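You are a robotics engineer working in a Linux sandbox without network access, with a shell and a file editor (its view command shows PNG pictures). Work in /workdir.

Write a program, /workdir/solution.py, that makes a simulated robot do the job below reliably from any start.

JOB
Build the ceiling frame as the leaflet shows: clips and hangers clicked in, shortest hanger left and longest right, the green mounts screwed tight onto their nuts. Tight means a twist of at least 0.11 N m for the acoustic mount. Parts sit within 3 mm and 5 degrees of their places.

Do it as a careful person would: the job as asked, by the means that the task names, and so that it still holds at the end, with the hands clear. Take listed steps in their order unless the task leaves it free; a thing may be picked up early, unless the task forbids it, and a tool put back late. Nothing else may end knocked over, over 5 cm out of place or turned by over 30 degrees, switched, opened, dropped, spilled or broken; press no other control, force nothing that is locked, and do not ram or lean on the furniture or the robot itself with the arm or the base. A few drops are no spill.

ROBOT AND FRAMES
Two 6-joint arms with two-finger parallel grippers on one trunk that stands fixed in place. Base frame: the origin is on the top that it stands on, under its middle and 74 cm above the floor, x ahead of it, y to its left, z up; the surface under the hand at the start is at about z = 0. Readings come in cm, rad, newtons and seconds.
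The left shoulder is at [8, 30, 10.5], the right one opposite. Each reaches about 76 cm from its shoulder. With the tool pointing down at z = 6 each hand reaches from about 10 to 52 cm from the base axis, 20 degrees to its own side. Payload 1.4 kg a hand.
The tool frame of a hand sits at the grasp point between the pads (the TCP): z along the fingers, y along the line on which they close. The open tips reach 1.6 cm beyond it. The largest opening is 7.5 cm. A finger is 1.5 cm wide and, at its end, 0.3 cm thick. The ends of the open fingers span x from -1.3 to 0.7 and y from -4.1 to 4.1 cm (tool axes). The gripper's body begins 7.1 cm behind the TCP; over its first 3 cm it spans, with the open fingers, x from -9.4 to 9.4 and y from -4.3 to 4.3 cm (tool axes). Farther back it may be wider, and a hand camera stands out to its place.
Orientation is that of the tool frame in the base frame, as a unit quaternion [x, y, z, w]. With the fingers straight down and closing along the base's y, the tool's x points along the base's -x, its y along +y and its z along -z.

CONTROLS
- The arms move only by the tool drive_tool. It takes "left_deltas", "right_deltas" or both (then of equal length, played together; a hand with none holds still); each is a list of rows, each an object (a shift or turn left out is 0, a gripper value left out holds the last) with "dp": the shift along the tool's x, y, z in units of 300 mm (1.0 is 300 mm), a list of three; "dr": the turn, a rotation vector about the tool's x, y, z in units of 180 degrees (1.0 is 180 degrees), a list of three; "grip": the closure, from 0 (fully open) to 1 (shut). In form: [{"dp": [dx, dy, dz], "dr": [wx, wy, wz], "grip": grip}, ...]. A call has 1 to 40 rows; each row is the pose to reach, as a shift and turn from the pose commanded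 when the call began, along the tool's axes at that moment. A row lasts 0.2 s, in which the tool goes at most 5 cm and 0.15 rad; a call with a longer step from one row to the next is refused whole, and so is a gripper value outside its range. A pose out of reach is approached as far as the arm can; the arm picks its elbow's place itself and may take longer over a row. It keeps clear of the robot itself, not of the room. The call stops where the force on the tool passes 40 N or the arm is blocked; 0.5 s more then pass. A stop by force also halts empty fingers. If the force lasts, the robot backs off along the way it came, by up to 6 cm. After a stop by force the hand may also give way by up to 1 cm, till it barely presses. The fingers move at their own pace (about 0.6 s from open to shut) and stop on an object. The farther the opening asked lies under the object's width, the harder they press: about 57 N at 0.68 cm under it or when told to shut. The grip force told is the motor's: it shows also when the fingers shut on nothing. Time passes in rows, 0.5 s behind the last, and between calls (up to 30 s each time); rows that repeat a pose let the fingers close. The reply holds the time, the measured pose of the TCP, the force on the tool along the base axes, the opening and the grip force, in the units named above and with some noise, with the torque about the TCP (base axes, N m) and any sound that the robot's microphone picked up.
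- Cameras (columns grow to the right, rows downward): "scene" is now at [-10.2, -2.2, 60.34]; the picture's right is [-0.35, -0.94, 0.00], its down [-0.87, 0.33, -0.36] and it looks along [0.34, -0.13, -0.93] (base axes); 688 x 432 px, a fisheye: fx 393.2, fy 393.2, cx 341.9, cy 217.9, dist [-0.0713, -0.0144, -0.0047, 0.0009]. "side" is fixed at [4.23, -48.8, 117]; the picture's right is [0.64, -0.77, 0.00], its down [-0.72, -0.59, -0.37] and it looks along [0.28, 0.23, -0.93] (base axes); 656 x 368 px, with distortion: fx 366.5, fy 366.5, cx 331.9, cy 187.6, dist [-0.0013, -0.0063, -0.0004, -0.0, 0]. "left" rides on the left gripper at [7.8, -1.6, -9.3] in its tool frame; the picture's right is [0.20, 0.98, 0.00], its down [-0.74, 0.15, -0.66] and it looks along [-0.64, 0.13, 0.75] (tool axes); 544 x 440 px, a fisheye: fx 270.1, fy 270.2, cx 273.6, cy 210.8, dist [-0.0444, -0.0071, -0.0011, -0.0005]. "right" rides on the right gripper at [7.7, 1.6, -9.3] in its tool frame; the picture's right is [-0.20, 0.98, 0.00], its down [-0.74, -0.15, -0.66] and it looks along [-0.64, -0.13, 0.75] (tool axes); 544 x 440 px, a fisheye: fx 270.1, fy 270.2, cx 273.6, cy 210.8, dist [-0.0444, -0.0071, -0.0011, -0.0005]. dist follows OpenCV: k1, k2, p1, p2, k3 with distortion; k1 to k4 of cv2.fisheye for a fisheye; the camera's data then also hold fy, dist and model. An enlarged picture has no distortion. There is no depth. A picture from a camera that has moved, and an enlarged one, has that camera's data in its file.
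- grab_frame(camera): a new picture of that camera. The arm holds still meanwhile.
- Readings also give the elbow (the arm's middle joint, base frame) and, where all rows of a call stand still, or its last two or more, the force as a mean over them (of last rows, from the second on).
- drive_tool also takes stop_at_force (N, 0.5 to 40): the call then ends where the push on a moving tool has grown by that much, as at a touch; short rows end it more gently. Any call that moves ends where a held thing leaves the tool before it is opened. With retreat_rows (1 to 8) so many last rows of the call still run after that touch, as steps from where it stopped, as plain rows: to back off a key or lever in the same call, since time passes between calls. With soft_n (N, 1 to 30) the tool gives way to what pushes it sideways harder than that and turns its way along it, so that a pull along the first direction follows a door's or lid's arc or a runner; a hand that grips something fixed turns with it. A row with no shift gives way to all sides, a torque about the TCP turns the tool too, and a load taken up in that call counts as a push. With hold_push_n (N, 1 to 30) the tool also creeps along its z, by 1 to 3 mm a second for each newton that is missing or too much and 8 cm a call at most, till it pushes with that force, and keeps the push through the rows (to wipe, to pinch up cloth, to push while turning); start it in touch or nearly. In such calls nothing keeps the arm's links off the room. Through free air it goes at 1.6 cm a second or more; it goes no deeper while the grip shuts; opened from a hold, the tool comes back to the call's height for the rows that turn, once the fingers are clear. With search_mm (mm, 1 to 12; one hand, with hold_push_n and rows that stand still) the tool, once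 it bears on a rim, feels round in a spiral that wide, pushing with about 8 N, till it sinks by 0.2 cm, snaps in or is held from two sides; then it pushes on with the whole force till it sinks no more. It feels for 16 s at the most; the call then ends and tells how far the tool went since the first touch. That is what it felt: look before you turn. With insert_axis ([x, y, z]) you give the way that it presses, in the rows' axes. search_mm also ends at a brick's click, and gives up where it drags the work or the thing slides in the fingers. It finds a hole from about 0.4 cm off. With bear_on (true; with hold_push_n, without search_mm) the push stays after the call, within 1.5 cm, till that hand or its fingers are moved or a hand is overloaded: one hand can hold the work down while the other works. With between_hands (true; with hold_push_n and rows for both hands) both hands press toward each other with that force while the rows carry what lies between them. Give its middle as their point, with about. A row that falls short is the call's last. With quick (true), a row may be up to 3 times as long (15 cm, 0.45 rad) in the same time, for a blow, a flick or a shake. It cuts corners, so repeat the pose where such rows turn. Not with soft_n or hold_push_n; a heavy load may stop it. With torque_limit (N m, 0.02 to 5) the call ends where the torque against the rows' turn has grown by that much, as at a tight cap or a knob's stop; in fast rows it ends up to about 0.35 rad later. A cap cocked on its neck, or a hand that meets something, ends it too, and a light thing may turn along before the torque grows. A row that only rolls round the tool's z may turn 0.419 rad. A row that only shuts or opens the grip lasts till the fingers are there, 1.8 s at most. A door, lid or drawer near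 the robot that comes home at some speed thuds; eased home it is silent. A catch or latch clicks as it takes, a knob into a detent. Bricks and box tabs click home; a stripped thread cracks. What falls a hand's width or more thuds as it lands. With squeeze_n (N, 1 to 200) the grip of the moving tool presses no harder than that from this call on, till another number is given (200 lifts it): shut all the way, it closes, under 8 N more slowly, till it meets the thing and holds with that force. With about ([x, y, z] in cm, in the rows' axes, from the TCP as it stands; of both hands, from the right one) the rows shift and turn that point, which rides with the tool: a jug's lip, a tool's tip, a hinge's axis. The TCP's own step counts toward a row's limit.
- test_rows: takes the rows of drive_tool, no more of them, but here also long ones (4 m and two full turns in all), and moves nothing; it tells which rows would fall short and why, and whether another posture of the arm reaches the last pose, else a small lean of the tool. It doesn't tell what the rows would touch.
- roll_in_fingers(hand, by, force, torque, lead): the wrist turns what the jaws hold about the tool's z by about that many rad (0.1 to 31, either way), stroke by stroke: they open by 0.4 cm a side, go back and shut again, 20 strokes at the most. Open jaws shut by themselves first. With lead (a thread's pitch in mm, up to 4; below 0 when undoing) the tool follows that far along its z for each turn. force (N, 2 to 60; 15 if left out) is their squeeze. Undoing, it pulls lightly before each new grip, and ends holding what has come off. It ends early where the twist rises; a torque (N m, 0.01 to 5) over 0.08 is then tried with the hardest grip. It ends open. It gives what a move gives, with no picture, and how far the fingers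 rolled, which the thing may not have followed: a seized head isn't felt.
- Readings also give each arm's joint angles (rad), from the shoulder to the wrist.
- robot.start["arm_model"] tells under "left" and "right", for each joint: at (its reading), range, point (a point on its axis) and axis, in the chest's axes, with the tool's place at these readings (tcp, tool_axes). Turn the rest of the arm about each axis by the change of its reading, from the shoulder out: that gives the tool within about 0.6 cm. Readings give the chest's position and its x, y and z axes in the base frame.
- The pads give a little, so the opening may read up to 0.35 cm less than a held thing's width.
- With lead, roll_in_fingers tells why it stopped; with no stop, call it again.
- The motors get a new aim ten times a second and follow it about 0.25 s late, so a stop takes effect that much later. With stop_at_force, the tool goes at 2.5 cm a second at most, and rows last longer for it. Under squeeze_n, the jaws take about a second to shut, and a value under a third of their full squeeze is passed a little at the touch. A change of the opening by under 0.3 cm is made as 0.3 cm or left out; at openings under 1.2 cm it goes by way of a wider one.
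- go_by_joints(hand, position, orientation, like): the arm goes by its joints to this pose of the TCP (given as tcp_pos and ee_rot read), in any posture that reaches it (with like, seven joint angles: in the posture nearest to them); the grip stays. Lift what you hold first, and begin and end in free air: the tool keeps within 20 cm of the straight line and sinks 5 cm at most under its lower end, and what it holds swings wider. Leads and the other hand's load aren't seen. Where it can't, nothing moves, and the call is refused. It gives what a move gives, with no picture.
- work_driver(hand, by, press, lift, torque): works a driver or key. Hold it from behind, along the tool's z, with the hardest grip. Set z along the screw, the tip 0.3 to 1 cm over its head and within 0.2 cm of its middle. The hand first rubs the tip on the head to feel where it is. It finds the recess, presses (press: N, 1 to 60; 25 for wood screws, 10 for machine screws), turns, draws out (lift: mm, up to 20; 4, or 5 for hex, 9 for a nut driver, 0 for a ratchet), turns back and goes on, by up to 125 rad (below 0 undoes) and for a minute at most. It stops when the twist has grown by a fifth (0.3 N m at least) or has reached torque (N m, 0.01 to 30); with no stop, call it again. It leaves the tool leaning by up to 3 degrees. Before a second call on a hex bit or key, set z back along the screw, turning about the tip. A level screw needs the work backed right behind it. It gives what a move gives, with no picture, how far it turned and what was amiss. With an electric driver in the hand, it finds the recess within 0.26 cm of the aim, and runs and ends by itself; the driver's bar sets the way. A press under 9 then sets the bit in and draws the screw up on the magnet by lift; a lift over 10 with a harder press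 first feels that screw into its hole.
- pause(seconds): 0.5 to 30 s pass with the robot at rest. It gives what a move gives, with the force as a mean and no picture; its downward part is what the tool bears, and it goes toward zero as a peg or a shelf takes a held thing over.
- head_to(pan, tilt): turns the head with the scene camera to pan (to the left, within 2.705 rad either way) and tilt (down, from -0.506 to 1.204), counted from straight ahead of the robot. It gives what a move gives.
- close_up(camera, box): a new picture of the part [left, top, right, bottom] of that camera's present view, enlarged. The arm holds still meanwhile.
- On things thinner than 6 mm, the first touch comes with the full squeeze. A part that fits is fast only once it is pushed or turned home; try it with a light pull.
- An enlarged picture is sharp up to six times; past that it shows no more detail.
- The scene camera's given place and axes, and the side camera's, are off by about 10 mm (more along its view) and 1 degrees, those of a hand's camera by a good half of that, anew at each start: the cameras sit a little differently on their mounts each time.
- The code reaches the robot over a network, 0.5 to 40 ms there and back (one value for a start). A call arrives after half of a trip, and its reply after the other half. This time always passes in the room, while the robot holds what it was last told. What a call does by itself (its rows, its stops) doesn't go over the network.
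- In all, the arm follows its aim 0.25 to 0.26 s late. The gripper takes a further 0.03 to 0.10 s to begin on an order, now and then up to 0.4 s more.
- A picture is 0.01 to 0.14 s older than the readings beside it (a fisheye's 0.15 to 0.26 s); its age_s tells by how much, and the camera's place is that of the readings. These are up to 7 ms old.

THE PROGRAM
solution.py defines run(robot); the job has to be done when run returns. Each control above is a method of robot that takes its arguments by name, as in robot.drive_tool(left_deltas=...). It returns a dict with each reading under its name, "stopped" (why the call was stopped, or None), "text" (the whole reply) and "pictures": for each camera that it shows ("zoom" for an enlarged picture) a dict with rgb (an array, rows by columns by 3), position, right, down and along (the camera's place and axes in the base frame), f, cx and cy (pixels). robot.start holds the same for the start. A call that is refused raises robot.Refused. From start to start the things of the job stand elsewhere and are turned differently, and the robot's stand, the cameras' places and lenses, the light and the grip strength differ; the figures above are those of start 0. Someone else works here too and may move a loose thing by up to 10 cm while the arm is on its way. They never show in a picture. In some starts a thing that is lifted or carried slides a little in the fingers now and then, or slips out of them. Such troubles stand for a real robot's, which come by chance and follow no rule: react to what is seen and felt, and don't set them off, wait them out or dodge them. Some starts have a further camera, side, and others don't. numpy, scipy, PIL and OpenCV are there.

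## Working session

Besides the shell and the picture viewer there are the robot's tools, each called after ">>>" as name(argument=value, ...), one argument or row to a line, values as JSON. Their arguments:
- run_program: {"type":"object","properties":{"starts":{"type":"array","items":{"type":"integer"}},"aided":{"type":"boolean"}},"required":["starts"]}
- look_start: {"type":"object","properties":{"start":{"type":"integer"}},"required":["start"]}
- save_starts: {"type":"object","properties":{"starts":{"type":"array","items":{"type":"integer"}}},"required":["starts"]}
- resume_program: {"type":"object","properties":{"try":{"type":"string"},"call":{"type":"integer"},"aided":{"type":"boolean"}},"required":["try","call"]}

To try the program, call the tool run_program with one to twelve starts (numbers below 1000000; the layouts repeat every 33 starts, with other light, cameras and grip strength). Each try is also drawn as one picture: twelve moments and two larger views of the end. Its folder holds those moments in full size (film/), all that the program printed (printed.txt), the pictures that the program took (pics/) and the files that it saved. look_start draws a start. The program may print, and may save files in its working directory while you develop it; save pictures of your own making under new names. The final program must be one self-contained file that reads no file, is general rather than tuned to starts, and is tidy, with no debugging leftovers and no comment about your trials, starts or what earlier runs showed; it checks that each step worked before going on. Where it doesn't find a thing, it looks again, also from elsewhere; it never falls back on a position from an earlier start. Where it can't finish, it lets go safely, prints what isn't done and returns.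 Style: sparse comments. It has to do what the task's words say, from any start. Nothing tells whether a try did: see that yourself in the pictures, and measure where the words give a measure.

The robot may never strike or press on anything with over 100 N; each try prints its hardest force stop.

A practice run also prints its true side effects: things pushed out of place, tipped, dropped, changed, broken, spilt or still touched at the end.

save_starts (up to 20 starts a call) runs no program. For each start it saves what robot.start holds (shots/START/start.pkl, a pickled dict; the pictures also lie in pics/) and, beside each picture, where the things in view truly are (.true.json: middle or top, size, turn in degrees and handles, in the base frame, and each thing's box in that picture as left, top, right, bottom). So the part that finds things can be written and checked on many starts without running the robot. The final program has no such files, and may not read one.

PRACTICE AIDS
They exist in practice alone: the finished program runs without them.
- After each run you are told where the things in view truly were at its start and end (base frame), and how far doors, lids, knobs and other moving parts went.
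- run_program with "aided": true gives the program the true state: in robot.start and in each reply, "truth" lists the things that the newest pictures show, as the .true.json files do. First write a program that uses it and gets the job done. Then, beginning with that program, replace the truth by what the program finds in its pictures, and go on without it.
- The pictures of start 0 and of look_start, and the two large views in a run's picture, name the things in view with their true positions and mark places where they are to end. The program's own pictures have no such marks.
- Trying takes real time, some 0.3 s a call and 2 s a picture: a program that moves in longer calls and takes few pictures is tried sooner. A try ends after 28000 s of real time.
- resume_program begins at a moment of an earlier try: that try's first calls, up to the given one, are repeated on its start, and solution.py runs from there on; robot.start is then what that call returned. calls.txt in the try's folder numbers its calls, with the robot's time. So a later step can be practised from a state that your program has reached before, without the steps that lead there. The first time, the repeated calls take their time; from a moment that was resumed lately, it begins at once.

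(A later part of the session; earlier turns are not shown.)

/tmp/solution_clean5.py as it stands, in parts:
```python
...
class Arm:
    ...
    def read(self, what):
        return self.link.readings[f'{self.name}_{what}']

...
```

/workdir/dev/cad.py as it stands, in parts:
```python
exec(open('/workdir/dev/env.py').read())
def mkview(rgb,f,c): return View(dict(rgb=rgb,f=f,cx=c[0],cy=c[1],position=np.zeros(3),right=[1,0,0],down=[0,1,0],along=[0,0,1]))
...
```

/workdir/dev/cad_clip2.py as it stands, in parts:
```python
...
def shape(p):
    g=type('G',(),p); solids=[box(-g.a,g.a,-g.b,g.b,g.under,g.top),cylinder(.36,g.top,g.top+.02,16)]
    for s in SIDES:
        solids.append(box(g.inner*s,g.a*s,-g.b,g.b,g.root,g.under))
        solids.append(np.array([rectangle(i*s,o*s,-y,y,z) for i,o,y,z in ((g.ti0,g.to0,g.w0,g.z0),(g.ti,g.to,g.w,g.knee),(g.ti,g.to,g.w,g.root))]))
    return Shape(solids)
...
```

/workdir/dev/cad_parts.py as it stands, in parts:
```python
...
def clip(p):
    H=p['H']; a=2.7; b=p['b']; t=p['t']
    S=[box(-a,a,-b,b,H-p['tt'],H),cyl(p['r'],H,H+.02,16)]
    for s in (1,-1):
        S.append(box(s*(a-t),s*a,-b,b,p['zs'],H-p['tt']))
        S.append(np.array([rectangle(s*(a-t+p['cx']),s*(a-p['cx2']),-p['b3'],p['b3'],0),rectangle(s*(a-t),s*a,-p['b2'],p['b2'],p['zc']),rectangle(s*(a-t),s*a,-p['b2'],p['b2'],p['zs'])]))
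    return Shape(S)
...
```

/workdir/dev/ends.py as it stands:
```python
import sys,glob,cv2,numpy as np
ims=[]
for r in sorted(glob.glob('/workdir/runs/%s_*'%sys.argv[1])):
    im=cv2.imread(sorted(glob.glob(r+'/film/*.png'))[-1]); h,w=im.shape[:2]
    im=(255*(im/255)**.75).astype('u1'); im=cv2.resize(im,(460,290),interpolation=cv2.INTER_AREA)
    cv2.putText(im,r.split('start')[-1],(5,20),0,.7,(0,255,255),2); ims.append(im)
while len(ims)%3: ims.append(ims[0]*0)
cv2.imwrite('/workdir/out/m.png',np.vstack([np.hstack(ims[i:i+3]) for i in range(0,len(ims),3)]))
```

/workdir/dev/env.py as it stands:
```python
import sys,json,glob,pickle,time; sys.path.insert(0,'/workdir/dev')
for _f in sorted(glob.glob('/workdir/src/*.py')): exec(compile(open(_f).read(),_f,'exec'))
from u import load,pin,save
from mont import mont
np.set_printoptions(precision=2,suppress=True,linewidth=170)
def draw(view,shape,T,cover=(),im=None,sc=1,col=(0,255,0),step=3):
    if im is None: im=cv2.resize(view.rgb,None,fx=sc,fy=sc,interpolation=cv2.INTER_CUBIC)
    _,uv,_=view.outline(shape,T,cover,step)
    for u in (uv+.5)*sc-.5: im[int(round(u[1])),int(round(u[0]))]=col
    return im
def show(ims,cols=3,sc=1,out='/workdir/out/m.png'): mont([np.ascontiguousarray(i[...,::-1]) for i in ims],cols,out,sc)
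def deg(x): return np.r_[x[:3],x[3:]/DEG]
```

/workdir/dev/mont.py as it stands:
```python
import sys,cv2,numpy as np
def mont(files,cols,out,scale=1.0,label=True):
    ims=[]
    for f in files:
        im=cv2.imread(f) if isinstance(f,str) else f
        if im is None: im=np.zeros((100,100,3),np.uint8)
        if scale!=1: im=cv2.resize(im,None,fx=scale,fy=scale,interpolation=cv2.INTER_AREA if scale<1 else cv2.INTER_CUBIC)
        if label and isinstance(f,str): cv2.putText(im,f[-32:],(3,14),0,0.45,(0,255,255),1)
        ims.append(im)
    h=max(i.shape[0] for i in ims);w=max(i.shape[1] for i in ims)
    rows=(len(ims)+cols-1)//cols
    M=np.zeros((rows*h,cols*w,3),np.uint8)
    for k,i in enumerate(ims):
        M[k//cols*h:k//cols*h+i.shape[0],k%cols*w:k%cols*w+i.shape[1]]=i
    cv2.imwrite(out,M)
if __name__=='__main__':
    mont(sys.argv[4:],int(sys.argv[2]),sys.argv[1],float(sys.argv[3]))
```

>>> run_program(
  starts=[628,630,632,636,640,642,645,646,647,650,652,656],
)

```text
start 628: the program ran to its end; ended at 1922 s after 1163 calls; force stops 0; side effects: none; picture: runs/071_start628/film.png
truly, at the start (base frame, cm): long channel middle [34.2, -10.5, 0.9], turned 1.0 degrees; long channel middle [41.4, -18.5, 0.9], turned -1.0 degrees; short channel middle [33.6, 36.3, 0.9], turned -170.0 degrees; short channel middle [33.0, 44.5, 0.9], turned 0.0 degrees; short channel middle [34.4, 52.5, 0.9], turned 1.0 degrees; saddle clip middle [18.7, -22.0, 1.6], turned -61.0 degrees; saddle clip middle [20.5, -32.0, 1.6], turned 116.0 degrees; saddle clip middle [36.3, -28.9, 1.6], turned -138.0 degrees; saddle clip middle [38.1, -40.7, 1.6], turned 128.0 degrees; saddle clip middle [47.3, -30.7, 1.6], turned -58.0 degrees; saddle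 clip middle [55.9, -36.6, 1.6], turned -77.0 degrees; short hanger middle [25.0, 62.0, 1.3], turned -46.0 degrees; medium hanger middle [43.0, 65.0, 1.3], turned 128.0 degrees; long hanger middle [13.9, 63.4, 1.0], turned 32.0 degrees; acoustic mount middle [49.8, 34.4, 1.5], turned -90.0 degrees; acoustic mount middle [54.6, 46.3, 1.5], turned -110.0 degrees
truly, at the end (base frame, cm): long channel middle [43.2, 13.0, 2.1], turned -90.0 degrees; long channel middle [28.8, 13.0, 2.1], turned 90.0 degrees; short channel middle [36.0, 23.5, 3.9], turned 180.0 degrees; short channel middle [36.0, 13.0, 3.9], turned 0.0 degrees; short channel middle [36.0, 2.5, 3.9], turned 0.0 degrees; saddle clip middle [43.2, 13.0, 3.5], turned -90.0 degrees; saddle clip middle [28.8, 23.5, 3.5], turned -90.0 degrees; saddle clip middle [28.8, 2.5, 3.5], turned -90.0 degrees; saddle clip middle [28.8, 13.0, 3.5], turned 90.0 degrees; saddle clip middle [43.2, 2.5, 3.5], turned -90.0 degrees; saddle clip middle [43.1, 23.5, 3.5], turned -91.0 degrees; short hanger middle [36.0, 23.5, 7.0], turned 180.0 degrees; medium hanger middle [36.0, 13.0, 8.0], turned 180.0 degrees; long hanger middle [36.0, 2.5, 9.0], turned 180.0 degrees; acoustic mount middle [36.0, 23.5, 11.0], turned -105.0 degrees; acoustic mount middle [36.0, 13.0, 13.0], turned -163.0 degrees
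The ceiling frame is built.

start 630: the program ran to its end; ended at 2154 s after 1352 calls; force stops 0; side effects: none; picture: runs/071_start630/film.png
truly, at the start (base frame, cm): long channel middle [32.7, -33.3, 0.9], turned 0.0 degrees; long channel middle [37.6, -42.4, 0.9], turned -6.0 degrees; short channel middle [34.5, 11.0, 0.9], turned 0.0 degrees; short channel middle [35.4, 19.8, 0.9], turned 0.0 degrees; short channel middle [41.1, 29.4, 0.9], turned -4.0 degrees; saddle clip middle [11.4, -44.7, 1.6], turned -70.0 degrees; saddle clip middle [10.2, -56.9, 1.6], turned -9.0 degrees; saddle clip middle [32.4, -53.2, 1.6], turned -117.0 degrees; saddle clip middle [16.2, -68.0, 1.6], turned -65.0 degrees; saddle clip middle [49.4, -51.2, 1.6], turned -105.0 degrees; saddle clip middle [44.7, -59.3, 1.6], turned -58.0 degrees; short hanger middle [32.7, 38.8, 1.3], turned -8.0 degrees; medium hanger middle [50.1, 38.4, 1.3], turned -7.0 degrees; long hanger middle [19.6, 35.3, 1.0], turned 24.0 degrees; acoustic mount middle [51.1, 15.1, 1.5], turned 4.0 degrees; acoustic mount middle [51.0, 22.1, 1.5], turned -98.0 degrees
truly, at the end (base frame, cm): long channel middle [28.8, -12.0, 2.1], turned 90.0 degrees; long channel middle [43.2, -12.0, 2.1], turned 90.0 degrees; short channel middle [36.0, -22.5, 3.9], turned 0.0 degrees; short channel middle [36.0, -1.5, 3.9], turned 0.0 degrees; short channel middle [36.0, -12.0, 3.9], turned 0.0 degrees; saddle clip middle [43.2, -12.0, 3.5], turned -90.0 degrees; saddle clip middle [28.8, -22.5, 3.5], turned 90.0 degrees; saddle clip middle [28.8, -12.0, 3.5], turned -90.0 degrees; saddle clip middle [28.8, -1.5, 3.5], turned 90.0 degrees; saddle clip middle [43.2, -22.5, 3.5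], turned -90.0 degrees; saddle clip middle [43.2, -1.5, 3.5], turned -90.0 degrees; short hanger middle [36.0, -1.5, 7.0], turned -1.0 degrees; medium hanger middle [36.0, -12.0, 8.0], turned 0.0 degrees; long hanger middle [36.0, -22.5, 9.0], turned 0.0 degrees; acoustic mount middle [36.0, -1.5, 11.0], turned -102.0 degrees; acoustic mount middle [36.0, -12.0, 13.0], turned 63.0 degrees
Setback: the short channel does not go in
Setback: the clip is gone
Setback: the clip is gone
Setback: the clip is gone
Setback: the mount does not go in
The ceiling frame is built.

start 632: the program ran to its end; ended at 2071 s after 1286 calls; force stops 0; side effects: none; picture: runs/071_start632/film.png
truly, at the start (base frame, cm): long channel middle [33.5, 0.8, 0.9], turned -176.0 degrees; long channel middle [36.5, -8.5, 0.9], turned 1.0 degrees; short channel middle [23.3, 44.8, 0.9], turned 6.0 degrees; short channel middle [20.1, 54.9, 0.9], turned -3.0 degrees; short channel middle [33.0, 62.5, 0.9], turned -1.0 degrees; saddle clip middle [13.4, -4.8, 1.6], turned -55.0 degrees; saddle clip middle [28.4, -32.3, 1.6], turned -46.0 degrees; saddle clip middle [31.4, -20.9, 1.6], turned -72.0 degrees; saddle clip middle [37.3, -33.9, 1.6], turned 174.0 degrees; saddle clip middle [49.5, -19.2, 1.6], turned 165.0 degrees; saddle clip middle [51.9, -28.7, 1.6], turned 179.0 degrees; short hanger middle [41.1, 75.4, 1.3], turned 67.0 degrees; medium hanger middle [52.0, 72.7, 1.3], turned 24.0 degrees; long hanger middle [23.0, 74.5, 1.0], turned 82.0 degrees; acoustic mount middle [41.3, 48.1, 1.5], turned 75.0 degrees; acoustic mount middle [61.7, 49.4, 1.5], turned 104.0 degrees
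truly, at the end (base frame, cm): long channel middle [28.9, 23.0, 2.1], turned 90.0 degrees; long channel middle [43.2, 23.0, 2.1], turned 90.0 degrees; short channel middle [36.1, 33.5, 3.9], turned 0.0 degrees; short channel middle [36.0, 12.5, 3.9], turned 0.0 degrees; short channel middle [36.0, 23.0, 3.9], turned 0.0 degrees; saddle clip middle [28.9, 33.5, 3.5], turned -90.0 degrees; saddle clip middle [28.9, 23.0, 3.5], turned 90.0 degrees; saddle clip middle [43.2, 33.5, 3.5], turned -90.0 degrees; saddle clip middle [28.9, 12.5, 3.5], turned -90.0 degrees; saddle clip middle [43.2, 23.0, 3.5], turned -90.0 degrees; saddle clip middle [43.2, 12.5, 3.5], turned -90.0 degrees; short hanger middle [36.1, 33.5, 7.0], turned 0.0 degrees; medium hanger middle [36.0, 23.0, 8.0], turned 0.0 degrees; long hanger middle [36.0, 12.5, 9.0], turned 0.0 degrees; acoustic mount middle [36.1, 33.5, 11.0], turned 69.0 degrees; acoustic mount middle [36.0, 23.0, 13.0], turned 90.0 degrees
Setback: the short channel does not go in
Setback: the short channel is gone
Setback: the clip is gone
The ceiling frame is built.

start 636: the program ran to its end; ended at 2476 s after 1467 calls; force stops 0; side effects: none; picture: runs/071_start636/film.png
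truly, at the start (base frame, cm): long channel middle [30.3, -39.6, 0.9], turned -6.0 degrees; long channel middle [41.2, -48.8, 0.9], turned -178.0 degrees; short channel middle [27.7, 5.0, 0.9], turned -3.0 degrees; short channel middle [30.8, 13.6, 0.9], turned -7.0 degrees; short channel middle [26.2, 25.6, 0.9], turned -2.0 degrees; saddle clip middle [18.6, -51.4, 1.6], turned 78.0 degrees; saddle clip middle [7.9, -57.1, 1.6], turned 33.0 degrees; saddle clip middle [32.6, -60.0, 1.6], turned -84.0 degrees; saddle clip middle [34.8, -69.7, 1.6], turned 29.0 degrees; saddle clip middle [48.9, -59.3, 1.6], turned -84.0 degrees; saddle clip middle [44.7, -68.7, 1.6], turned -132.0 degrees; short hanger middle [35.5, 36.5, 1.3], turned -17.0 degrees; medium hanger middle [50.6, 35.7, 1.3], turned 19.0 degrees; acoustic mount middle [46.9, 7.5, 1.5], turned -74.0 degrees; acoustic mount middle [53.7, 16.1, 1.5], turned -68.0 degrees; acoustic mount middle [50.8, 22.7, 1.5], turned 115.0 degrees
truly, at the end (base frame, cm): long channel middle [28.8, -17.0, 2.1], turned 90.0 degrees; long channel middle [43.2, -17.0, 2.1], turned -90.0 degrees; short channel middle [36.0, -27.5, 3.9], turned 0.0 degrees; short channel middle [36.0, -6.5, 3.9], turned 0.0 degrees; short channel middle [36.0, -17.0, 3.9], turned 180.0 degrees; saddle clip middle [28.8, -27.5, 3.5], turned 90.0 degrees; saddle clip middle [28.8, -16.9, 3.5], turned 90.0 degrees; saddle clip middle [28.8, -6.5, 3.5], turned -89.0 degrees; saddle clip middle [43.2, -27.5, 3.5], turned 91.0 degrees; saddle clip middle [43.2, -17.0, 3.5], turned -90.0 degrees; saddle clip middle [43.2, -6.5, 3.5], turned -90.0 degrees; short hanger middle [36.0, -6.5, 7.0], turned 0.0 degrees; medium hanger middle [36.0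, -17.0, 8.0], turned 0.0 degrees; long hanger middle [36.0, -27.5, 9.0], turned 1.0 degrees; acoustic mount middle [36.0, -6.5, 11.0], turned -73.0 degrees; acoustic mount middle [36.0, -17.0, 13.0], turned -173.0 degrees
Setback: the long hanger is gone
The ceiling frame is built.

start 640: the program ran to its end; ended at 1733 s after 1071 calls; force stops 0; side effects: none; picture: runs/071_start640/film.png
truly, at the start (base frame, cm): long channel middle [21.4, -50.5, 0.9], turned 175.0 degrees; long channel middle [39.5, -59.0, 0.9], turned 178.0 degrees; short channel middle [34.7, -4.1, 0.9], turned 0.0 degrees; short channel middle [35.5, 7.4, 0.9], turned -5.0 degrees; short channel middle [12.2, 2.3, 0.9], turned 69.0 degrees; saddle clip middle [15.2, -60.9, 1.6], turned 20.0 degrees; saddle clip middle [22.9, -72.8, 1.6], turned -39.0 degrees; saddle clip middle [31.4, -68.8, 1.6], turned -92.0 degrees; saddle clip middle [30.7, -76.7, 1.6], turned -92.0 degrees; saddle clip middle [47.1, -71.2, 1.6], turned -99.0 degrees; saddle clip middle [38.3, -67.3, 1.6], turned -92.0 degrees; short hanger middle [44.8, 26.5, 1.3], turned 128.0 degrees; medium hanger middle [44.6, 19.5, 1.3], turned 99.0 degrees; long hanger middle [31.8, 19.6, 1.0], turned 104.0 degrees; acoustic mount middle [54.5, -0.6, 1.5], turned -148.0 degrees; acoustic mount middle [64.5, -0.5, 1.5], turned 57.0 degrees
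truly, at the end (base frame, cm): long channel middle [28.8, -27.0, 2.1], turned -90.0 degrees; long channel middle [43.2, -27.0, 2.1], turned -90.0 degrees; short channel middle [36.0, -27.0, 3.9], turned 0.0 degrees; short channel middle [36.0, -37.5, 3.9], turned 0.0 degrees; short channel middle [36.0, -16.5, 3.9], turned 0.0 degrees; saddle clip middle [28.8, -27.0, 3.5], turned 90.0 degrees; saddle clip middle [28.8, -37.5, 3.5], turned 89.0 degrees; saddle clip middle [28.8, -16.5, 3.5], turned -90.0 degrees; saddle clip middle [43.2, -37.5, 3.5], turned -90.0 degrees; saddle clip middle [43.2, -16.5, 3.5], turned -90.0 degrees; saddle clip middle [43.2, -27.0, 3.5], turned -90.0 degrees; short hanger middle [36.0, -16.5, 7.0], turned 0.0 degrees; medium hanger middle [36.0, -27.0, 8.0], turned 0.0 degrees; long hanger middle [36.0, -37.5, 9.0], turned 0.0 degrees; acoustic mount middle [36.0, -16.5, 11.0], turned 165.0 degrees; acoustic mount middle [36.0, -27.0, 13.0], turned -74.0 degrees
Setback: the long channel is gone
The ceiling frame is built.

start 642: the program ran to its end; ended at 1989 s after 1231 calls; force stops 0; side effects: none; picture: runs/071_start642/film.png
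truly, at the start (base frame, cm): long channel middle [36.4, -40.9, 0.9], turned -1.0 degrees; long channel middle [39.1, -75.8, 0.9], turned 178.0 degrees; short channel middle [33.9, 6.6, 0.9], turned -2.0 degrees; short channel middle [31.8, 15.2, 0.9], turned 3.0 degrees; short channel middle [26.5, 22.6, 0.9], turned 0.0 degrees; saddle clip middle [19.5, -50.3, 1.6], turned 158.0 degrees; saddle clip middle [11.6, -59.1, 1.6], turned -36.0 degrees; saddle clip middle [35.2, -59.4, 1.6], turned -131.0 degrees; saddle clip middle [25.7, -59.0, 1.6], turned 81.0 degrees; saddle clip middle [40.4, -48.9, 1.6], turned -24.0 degrees; saddle clip middle [40.8, -67.6, 1.6], turned 18.0 degrees; short hanger middle [37.7, 37.0, 1.3], turned -123.0 degrees; medium hanger middle [50.2, 37.0, 1.3], turned -148.0 degrees; long hanger middle [21.0, 34.3, 1.0], turned 133.0 degrees; acoustic mount middle [59.5, 9.1, 1.5], turned 127.0 degrees; acoustic mount middle [48.8, 19.6, 1.5], turned -177.0 degrees
truly, at the end (base frame, cm): long channel middle [43.2, -17.0, 2.1], turned 90.0 degrees; long channel middle [28.8, -17.0, 2.1], turned -90.0 degrees; short channel middle [36.0, -27.5, 3.9], turned 0.0 degrees; short channel middle [36.0, -6.5, 3.9], turned 0.0 degrees; short channel middle [36.1, -17.0, 3.9], turned 180.0 degrees; saddle clip middle [28.8, -27.5, 3.5], turned -90.0 degrees; saddle clip middle [28.8, -17.0, 3.5], turned 91.0 degrees; saddle clip middle [43.2, -27.5, 3.5], turned -90.0 degrees; saddle clip middle [28.8, -6.5, 3.5], turned 90.0 degrees; saddle clip middle [43.2, -17.0, 3.5], turned 91.0 degrees; saddle clip middle [43.2, -6.5, 3.5], turned 89.0 degrees; short hanger middle [36.0, -6.5, 7.0], turned 0.0 degrees; medium hanger middle [36.1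, -17.0, 8.0], turned 0.0 degrees; long hanger middle [36.0, -27.5, 9.0], turned 0.0 degrees; acoustic mount middle [36.0, -6.5, 11.0], turned -4.0 degrees; acoustic mount middle [36.1, -17.0, 13.0], turned 139.0 degrees
Setback: the long channel does not go in
Setback: the short channel does not go in
Setback: the long hanger is gone
The ceiling frame is built.

start 645: the program ran to its end; ended at 1902 s after 1192 calls; force stops 0; side effects: none; picture: runs/071_start645/film.png
truly, at the start (base frame, cm): long channel middle [26.9, -39.6, 0.9], turned -7.0 degrees; long channel middle [39.3, -48.8, 0.9], turned 4.0 degrees; short channel middle [32.2, 5.5, 0.9], turned 9.0 degrees; short channel middle [35.4, 15.1, 0.9], turned -2.0 degrees; short channel middle [30.4, 23.7, 0.9], turned 2.0 degrees; saddle clip middle [14.4, -52.1, 1.6], turned -100.0 degrees; saddle clip middle [16.5, -69.3, 1.6], turned -142.0 degrees; saddle clip middle [37.4, -57.0, 1.6], turned -104.0 degrees; saddle clip middle [35.5, -68.3, 1.6], turned -27.0 degrees; saddle clip middle [48.2, -58.7, 1.6], turned -58.0 degrees; saddle clip middle [50.5, -72.0, 1.6], turned -165.0 degrees; short hanger middle [38.4, 37.6, 1.3], turned -33.0 degrees; medium hanger middle [49.9, 30.5, 1.3], turned 161.0 degrees; long hanger middle [18.2, 35.0, 1.0], turned -28.0 degrees; acoustic mount middle [48.4, 4.4, 1.5], turned 38.0 degrees; acoustic mount middle [60.9, 14.0, 1.5], turned 95.0 degrees
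truly, at the end (base frame, cm): long channel middle [28.8, -17.0, 2.1], turned 90.0 degrees; long channel middle [43.2, -17.0, 2.1], turned 90.0 degrees; short channel middle [36.0, -27.5, 3.9], turned 0.0 degrees; short channel middle [36.0, -6.5, 3.9], turned 0.0 degrees; short channel middle [36.0, -17.0, 3.9], turned 180.0 degrees; saddle clip middle [28.8, -27.5, 3.5], turned -90.0 degrees; saddle clip middle [28.8, -17.0, 3.5], turned -91.0 degrees; saddle clip middle [28.8, -6.5, 3.5], turned -90.0 degrees; saddle clip middle [43.2, -27.5, 3.5], turned 91.0 degrees; saddle clip middle [43.2, -17.0, 3.5], turned -90.0 degrees; saddle clip middle [43.2, -6.5, 3.5], turned -90.0 degrees; short hanger middle [36.0, -6.5, 7.0], turned -1.0 degrees; medium hanger middle [36.0, -17.0, 8.0], turned 0.0 degrees; long hanger middle [36.0, -27.5, 9.0], turned -1.0 degrees; acoustic mount middle [36.0, -6.5, 11.0], turned 12.0 degrees; acoustic mount middle [36.0, -17.0, 13.0], turned -51.0 degrees
Setback: the short hanger is not seen in the fingers
Setback: the short hanger is gone
Setback: the left arm was stopped: stopped in row 1 (left hand): the held thing left the tool; the commanded pose is now the measured one
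The ceiling frame is built.

start 646: the program ran to its end; ended at 1969 s after 1210 calls; force stops 0; side effects: none; picture: runs/071_start646/film.png
truly, at the start (base frame, cm): long channel middle [32.6, -49.2, 0.9], turned -3.0 degrees; long channel middle [38.0, -58.2, 0.9], turned -2.0 degrees; short channel middle [21.2, -4.8, 0.9], turned 166.0 degrees; short channel middle [33.0, 4.5, 0.9], turned 0.0 degrees; short channel middle [18.0, 11.6, 0.9], turned 4.0 degrees; saddle clip middle [3.9, -56.1, 1.6], turned -84.0 degrees; saddle clip middle [13.0, -77.2, 1.6], turned 152.0 degrees; saddle clip middle [27.0, -68.9, 1.6], turned -122.0 degrees; saddle clip middle [32.8, -79.0, 1.6], turned -22.0 degrees; saddle clip middle [52.6, -65.7, 1.6], turned -101.0 degrees; saddle clip middle [43.5, -78.4, 1.6], turned -8.0 degrees; short hanger middle [33.6, 17.8, 1.3], turned -90.0 degrees; medium hanger middle [53.4, 17.7, 1.3], turned 123.0 degrees; long hanger middle [19.1, 27.0, 1.0], turned 70.0 degrees; acoustic mount middle [45.1, -6.4, 1.5], turned -138.0 degrees; acoustic mount middle [59.1, 8.5, 1.5], turned 55.0 degrees
truly, at the end (base frame, cm): long channel middle [28.9, -27.0, 2.1], turned 90.0 degrees; long channel middle [43.2, -27.0, 2.1], turned 90.0 degrees; short channel middle [36.0, -27.0, 3.9], turned 180.0 degrees; short channel middle [36.0, -37.5, 3.9], turned 0.0 degrees; short channel middle [36.0, -16.5, 3.9], turned 0.0 degrees; saddle clip middle [28.8, -37.5, 3.5], turned 91.0 degrees; saddle clip middle [43.2, -27.0, 3.5], turned -90.0 degrees; saddle clip middle [28.9, -27.0, 3.5], turned -90.0 degrees; saddle clip middle [28.9, -16.5, 3.5], turned 90.0 degrees; saddle clip middle [43.2, -16.5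, 3.5], turned -90.0 degrees; saddle clip middle [43.2, -37.5, 3.5], turned 90.0 degrees; short hanger middle [36.0, -16.5, 7.0], turned 0.0 degrees; medium hanger middle [36.0, -27.0, 8.0], turned 0.0 degrees; long hanger middle [36.0, -37.5, 9.0], turned -1.0 degrees; acoustic mount middle [36.0, -16.5, 11.0], turned -174.0 degrees; acoustic mount middle [36.0, -27.0, 13.0], turned -40.0 degrees
Setback: the long channel does not go in
Setback: the clip does not click in
Setback: the mount does not go in
Setback: the mount does not go in
The ceiling frame is built.

start 647: the program ran to its end; ended at 1858 s after 1154 calls; force stops 0; side effects: none; picture: runs/071_start647/film.png
truly, at the start (base frame, cm): long channel middle [34.1, -48.3, 0.9], turned 1.0 degrees; long channel middle [47.0, -58.8, 0.9], turned 0.0 degrees; short channel middle [30.6, -3.7, 0.9], turned -5.0 degrees; short channel middle [33.4, 5.2, 0.9], turned -3.0 degrees; short channel middle [33.0, 12.5, 0.9], turned -1.0 degrees; saddle clip middle [14.3, -64.1, 1.6], turned -9.0 degrees; saddle clip middle [19.0, -76.2, 1.6], turned -6.0 degrees; saddle clip middle [22.8, -68.5, 1.6], turned -145.0 degrees; saddle clip middle [36.9, -75.9, 1.6], turned 160.0 degrees; saddle clip middle [39.4, -67.2, 1.6], turned -114.0 degrees; saddle clip middle [54.0, -77.4, 1.6], turned -96.0 degrees; short hanger middle [31.5, 22.6, 1.3], turned -85.0 degrees; medium hanger middle [43.5, 20.7, 1.3], turned -126.0 degrees; long hanger middle [12.5, 11.5, 1.0], turned -85.0 degrees; acoustic mount middle [52.4, -1.8, 1.5], turned -94.0 degrees; acoustic mount middle [52.3, 15.5, 1.5], turned -25.0 degrees
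truly, at the end (base frame, cm): long channel middle [28.9, -27.0, 2.1], turned 90.0 degrees; long channel middle [43.2, -27.0, 2.1], turned 90.0 degrees; short channel middle [36.0, -27.0, 3.9], turned 0.0 degrees; short channel middle [36.0, -37.5, 3.9], turned 0.0 degrees; short channel middle [36.0, -16.5, 3.9], turned 0.0 degrees; saddle clip middle [28.9, -27.0, 3.5], turned 90.0 degrees; saddle clip middle [43.2, -27.0, 3.5], turned 90.0 degrees; saddle clip middle [28.9, -37.5, 3.5], turned -90.0 degrees; saddle clip middle [28.9, -16.5, 3.5], turned -90.0 degrees; saddle clip middle [43.2, -37.5, 3.5], turned -89.0 degrees; saddle clip middle [43.2, -16.5, 3.5], turned -90.0 degrees; short hanger middle [36.0, -16.5, 7.0], turned -1.0 degrees; medium hanger middle [36.0, -27.0, 8.0], turned 0.0 degrees; long hanger middle [36.0, -37.5, 9.0], turned 0.0 degrees; acoustic mount middle [36.0, -16.5, 11.0], turned -95.0 degrees; acoustic mount middle [36.0, -27.0, 13.0], turned 161.0 degrees
Setback: the fingers do not get to the clip
Setback: the mount does not go in
The ceiling frame is built.

start 650: the program ran to its end; ended at 1844 s after 1140 calls; force stops 0; side effects: none; picture: runs/071_start650/film.png
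truly, at the start (base frame, cm): long channel middle [31.9, -40.0, 0.9], turned 2.0 degrees; long channel middle [44.7, -49.3, 0.9], turned -175.0 degrees; short channel middle [29.8, 7.4, 0.9], turned -2.0 degrees; short channel middle [35.0, 15.2, 0.9], turned 4.0 degrees; short channel middle [33.0, 22.5, 0.9], turned -1.0 degrees; saddle clip middle [12.1, -57.5, 1.6], turned -60.0 degrees; saddle clip middle [18.2, -68.2, 1.6], turned 141.0 degrees; saddle clip middle [20.2, -53.4, 1.6], turned -97.0 degrees; saddle clip middle [44.4, -69.0, 1.6], turned -16.0 degrees; saddle clip middle [39.4, -59.7, 1.6], turned -93.0 degrees; saddle clip middle [28.4, -65.5, 1.6], turned -2.0 degrees; short hanger middle [35.1, 36.8, 1.3], turned 45.0 degrees; medium hanger middle [55.0, 24.1, 1.3], turned 102.0 degrees; long hanger middle [20.0, 31.6, 1.0], turned -162.0 degrees; acoustic mount middle [45.9, 6.5, 1.5], turned -99.0 degrees; acoustic mount middle [59.9, 13.0, 1.5], turned 87.0 degrees
truly, at the end (base frame, cm): long channel middle [28.8, -17.0, 2.1], turned 90.0 degrees; long channel middle [43.2, -17.0, 2.1], turned -90.0 degrees; short channel middle [36.0, -27.5, 3.9], turned 0.0 degrees; short channel middle [36.0, -6.5, 3.9], turned 0.0 degrees; short channel middle [36.0, -17.0, 3.9], turned 180.0 degrees; saddle clip middle [28.8, -27.5, 3.5], turned 90.0 degrees; saddle clip middle [28.7, -6.5, 3.5], turned -89.0 degrees; saddle clip middle [28.8, -17.0, 3.5], turned -90.0 degrees; saddle clip middle [43.2, -6.5, 3.5], turned -91.0 degrees; saddle clip middle [43.2, -17.0, 3.5], turned -90.0 degrees; saddle clip middle [43.2, -27.5, 3.5], turned 90.0 degrees; short hanger middle [36.0, -6.5, 7.0], turned 0.0 degrees; medium hanger middle [36.0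, -17.0, 8.0], turned -1.0 degrees; long hanger middle [36.0, -27.5, 9.0], turned 0.0 degrees; acoustic mount middle [36.0, -6.5, 11.0], turned -113.0 degrees; acoustic mount middle [36.0, -17.0, 13.0], turned 56.0 degrees
Setback: the mount is gone
The ceiling frame is built.

start 652: the program ran to its end; ended at 1743 s after 1048 calls; force stops 0; side effects: none; picture: runs/071_start652/film.png
truly, at the start (base frame, cm): long channel middle [29.1, -28.8, 0.9], turned -4.0 degrees; long channel middle [35.5, -38.4, 0.9], turned 3.0 degrees; short channel middle [8.9, 11.0, 0.9], turned -12.0 degrees; short channel middle [33.1, 22.4, 0.9], turned -9.0 degrees; short channel middle [33.8, 34.8, 0.9], turned 2.0 degrees; saddle clip middle [24.9, -51.4, 1.6], turned 135.0 degrees; saddle clip middle [16.3, -59.3, 1.6], turned 155.0 degrees; saddle clip middle [33.2, -48.1, 1.6], turned -166.0 degrees; saddle clip middle [33.2, -57.2, 1.6], turned -175.0 degrees; saddle clip middle [40.9, -56.8, 1.6], turned 98.0 degrees; saddle clip middle [50.1, -54.1, 1.6], turned -171.0 degrees; short hanger middle [32.5, 41.0, 3.8], turned 0.0 degrees; medium hanger middle [35.8, 49.6, 1.3], turned -110.0 degrees; long hanger middle [24.9, 45.6, 1.0], turned -118.0 degrees; acoustic mount middle [43.8, 14.0, 1.5], turned -113.0 degrees; acoustic mount middle [58.9, 23.0, 1.5], turned 36.0 degrees
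truly, at the end (base frame, cm): long channel middle [28.8, -7.0, 2.1], turned 90.0 degrees; long channel middle [43.2, -7.0, 2.1], turned 90.0 degrees; short channel middle [36.0, -17.5, 3.9], turned 0.0 degrees; short channel middle [36.1, 3.5, 3.9], turned 0.0 degrees; short channel middle [36.0, -7.0, 3.9], turned 0.0 degrees; saddle clip middle [28.8, -17.5, 3.5], turned -90.0 degrees; saddle clip middle [28.8, -7.0, 3.5], turned -90.0 degrees; saddle clip middle [43.2, -17.5, 3.5], turned -90.0 degrees; saddle clip middle [28.9, 3.5, 3.5], turned -90.0 degrees; saddle clip middle [43.2, -7.0, 3.5], turned 90.0 degrees; saddle clip middle [43.2, 3.5, 3.5], turned 90.0 degrees; short hanger middle [36.1, 3.5, 7.0], turned 0.0 degrees; medium hanger middle [36.0, -7.0, 8.0], turned -1.0 degrees; long hanger middle [36.0, -17.5, 9.0], turned 0.0 degrees; acoustic mount middle [36.1, 3.5, 11.0], turned -60.0 degrees; acoustic mount middle [36.0, -7.0, 13.0], turned -4.0 degrees
The ceiling frame is built.

start 656: the program ran to its end; ended at 1810 s after 1130 calls; force stops 0; side effects: none; picture: runs/071_start656/film.png
truly, at the start (base frame, cm): long channel middle [31.5, -15.5, 0.9], turned 0.0 degrees; long channel middle [40.9, -23.4, 0.9], turned 0.0 degrees; short channel middle [25.1, 31.5, 0.9], turned 4.0 degrees; short channel middle [24.8, 40.7, 0.9], turned 0.0 degrees; short channel middle [28.0, 47.5, 0.9], turned -1.0 degrees; saddle clip middle [20.0, -26.2, 1.6], turned 93.0 degrees; saddle clip middle [18.8, -43.2, 1.6], turned 95.0 degrees; saddle clip middle [31.3, -34.9, 1.6], turned -13.0 degrees; saddle clip middle [25.5, -46.4, 1.6], turned -73.0 degrees; saddle clip middle [44.3, -34.7, 1.6], turned 122.0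 degrees; saddle clip middle [40.5, -47.0, 1.6], turned 7.0 degrees; short hanger middle [33.4, 62.2, 1.3], turned 27.0 degrees; medium hanger middle [46.6, 45.9, 1.3], turned 133.0 degrees; long hanger middle [3.7, 54.9, 1.0], turned -94.0 degrees; acoustic mount middle [53.6, 35.9, 1.5], turned 88.0 degrees; acoustic mount middle [60.7, 37.6, 1.5], turned -28.0 degrees
truly, at the end (base frame, cm): long channel middle [23.8, 8.0, 2.1], turned 90.0 degrees; long channel middle [38.2, 8.0, 2.1], turned 90.0 degrees; short channel middle [31.0, -2.5, 3.9], turned 0.0 degrees; short channel middle [31.0, 18.5, 3.9], turned 0.0 degrees; short channel middle [31.0, 8.0, 3.9], turned 0.0 degrees; saddle clip middle [38.2, 18.5, 3.5], turned 90.0 degrees; saddle clip middle [23.8, 8.0, 3.5], turned 90.0 degrees; saddle clip middle [38.2, 8.0, 3.5], turned -89.0 degrees; saddle clip middle [23.8, -2.5, 3.5], turned -90.0 degrees; saddle clip middle [38.2, -2.5, 3.5], turned 91.0 degrees; saddle clip middle [23.8, 18.5, 3.5], turned 90.0 degrees; short hanger middle [31.0, 18.5, 7.0], turned 180.0 degrees; medium hanger middle [31.0, 8.0, 8.0], turned 180.0 degrees; long hanger middle [31.0, -2.5, 9.0], turned -179.0 degrees; acoustic mount middle [31.0, 18.5, 11.0], turned 71.0 degrees; acoustic mount middle [31.0, 8.0, 13.0], turned -82.0 degrees
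Setback: the clip does not go in
Setback: the medium hanger is gone
The ceiling frame is built.
```

```bash
cd /workdir; cmp solution.py runs/071_start656/solution.py && cmp solution.py /tmp/solution_clean5.py && echo "solution.py is the tested clean file"; grep -n "#" solution.py | grep -v "# -----" | cut -c1-150; grep -c "open(\|pickle\|truth" solution.py; python3 dev/ends.py 071
python3 - <<'E'
# height of the third mount over its nut, measured in each try's last hand picture of it
exec(open('/workdir/dev/env.py').read())
ims=[]
for r in sorted(glob.glob('/workdir/runs/071_*')):
    im=cv2.imread(sorted(glob.glob(r+'/film/*.png'))[-1]); g=im.astype(int); m=(g[...,1]-np.maximum(g[...,0],g[...,2])>18)
    m[:im.shape[0]//3]=0; n,lab,st,c=cv2.connectedComponentsWithStats(cv2.dilate(m.astype('u1'),np.ones((5,5))))
    k=1+np.argsort(-st[1:,4])[:3]; u,v=np.median(c[k],0).astype(int); u=np.clip(u,115,im.shape[1]-115); v=np.clip(v+25,80,im.shape[0]-80)
    c=cv2.resize((255*(im[v-80:v+80,u-115:u+115]/255)**.7).astype('u1'),(506,352),interpolation=cv2.INTER_CUBIC); cv2.putText(c,r.split('start')[-1],(5,20),0,.7,(0,255,255),2); ims.append(c)
cv2.imwrite('/workdir/out/m2.png',np.vstack([np.hstack(ims[i:i+3]) for i in range(0,12,3)]))
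E
```

```text
solution.py is the tested clean file
394:# The head's pole and the arms' bases as boxes, and the balls round a hand that the robot keeps off them
401:# The places in the jig's frame, step by step
700:STIFFNESS = np.array([80, 80, 80, 10, 10, 10.0])  # N m / rad
903:        # base shift and tilt, joint offsets, joint sag per N m, camera shift and turn
1624:        # Let go aslant, the mount topples onto its side, from where it can be righted
1847:                    # What shows there is a known part that has been shifted
1910:TIGHT = 0.5  # N m as read; well over what is asked plus the wrist's own friction
1912:# Ways in for a part's lower end: outward, up, tilt in degrees
1963:        # Fingertips that go nearly down to the table may touch it short of their aim
0
```

View /workdir/out/m.png

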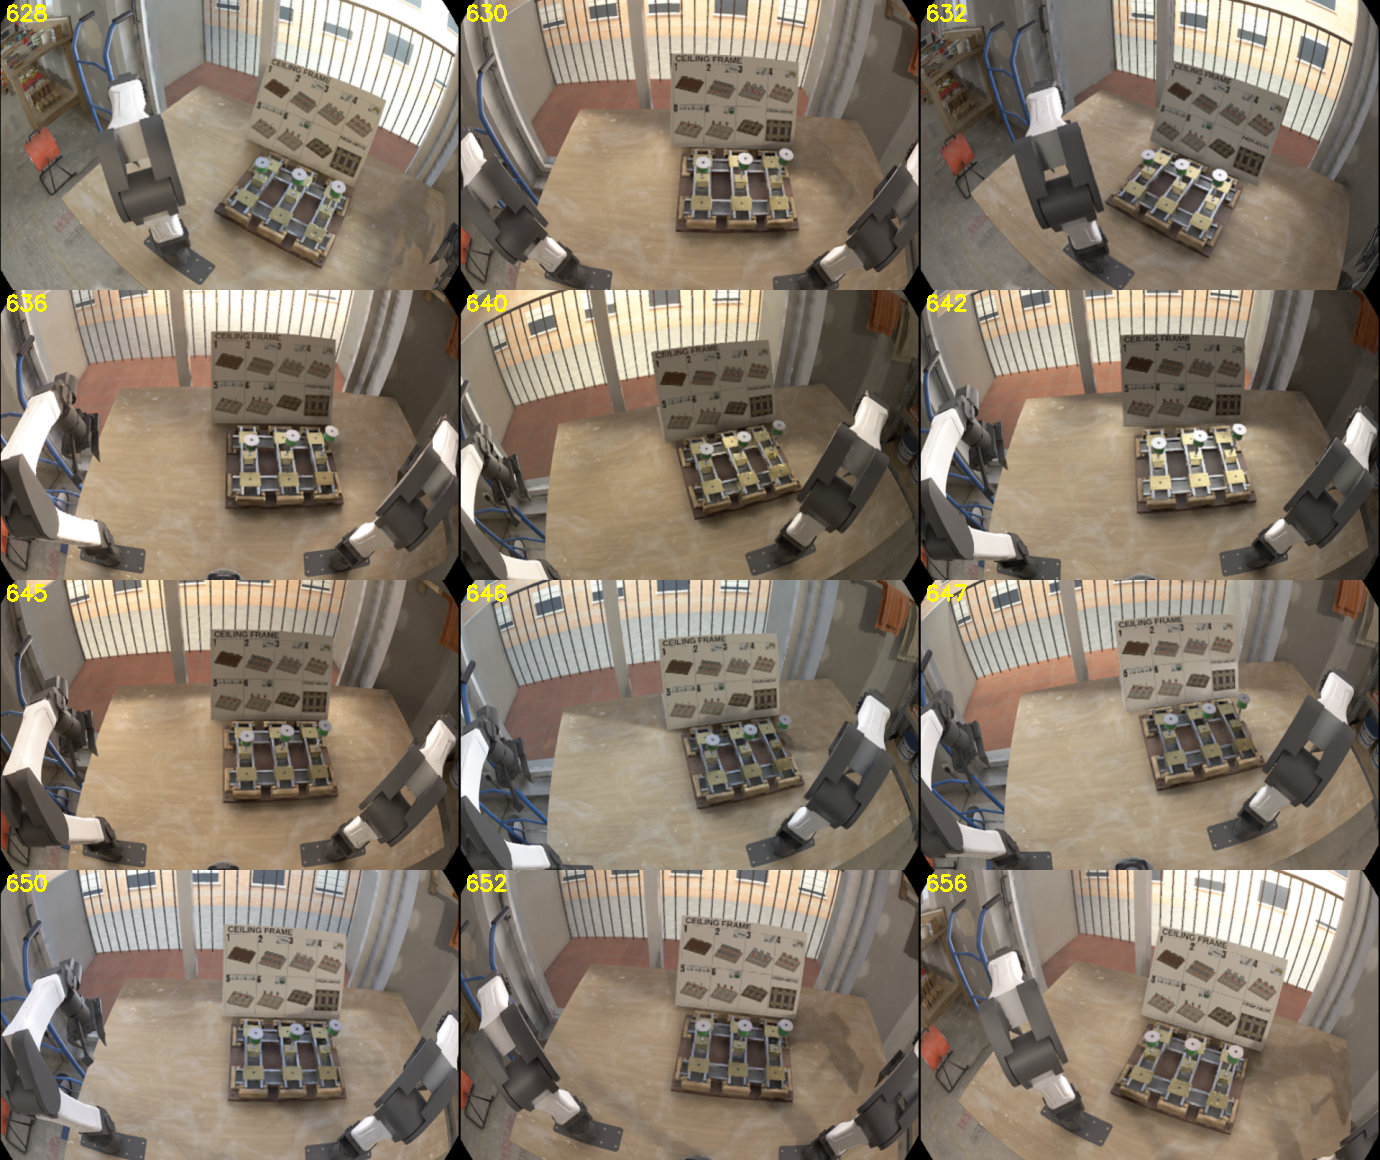

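View /workdir/out/m2.png

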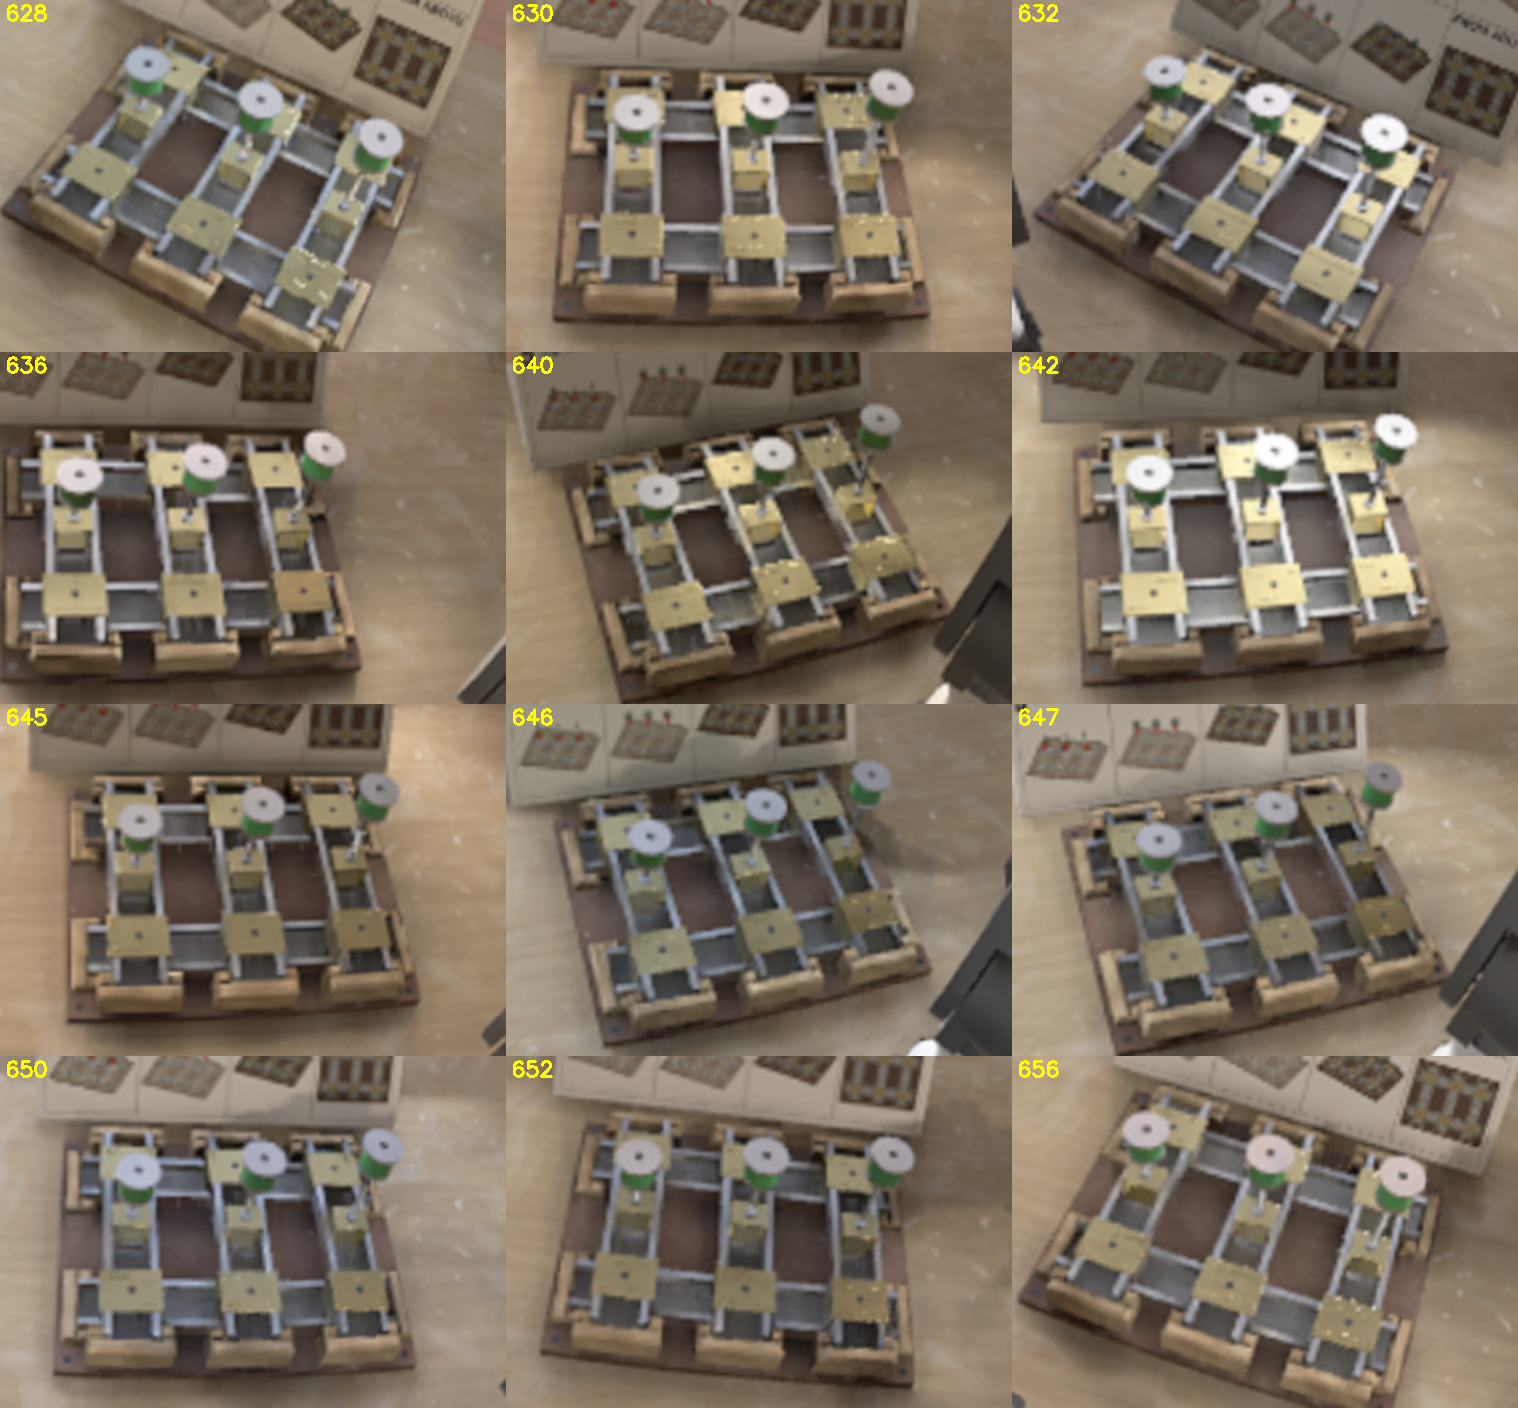

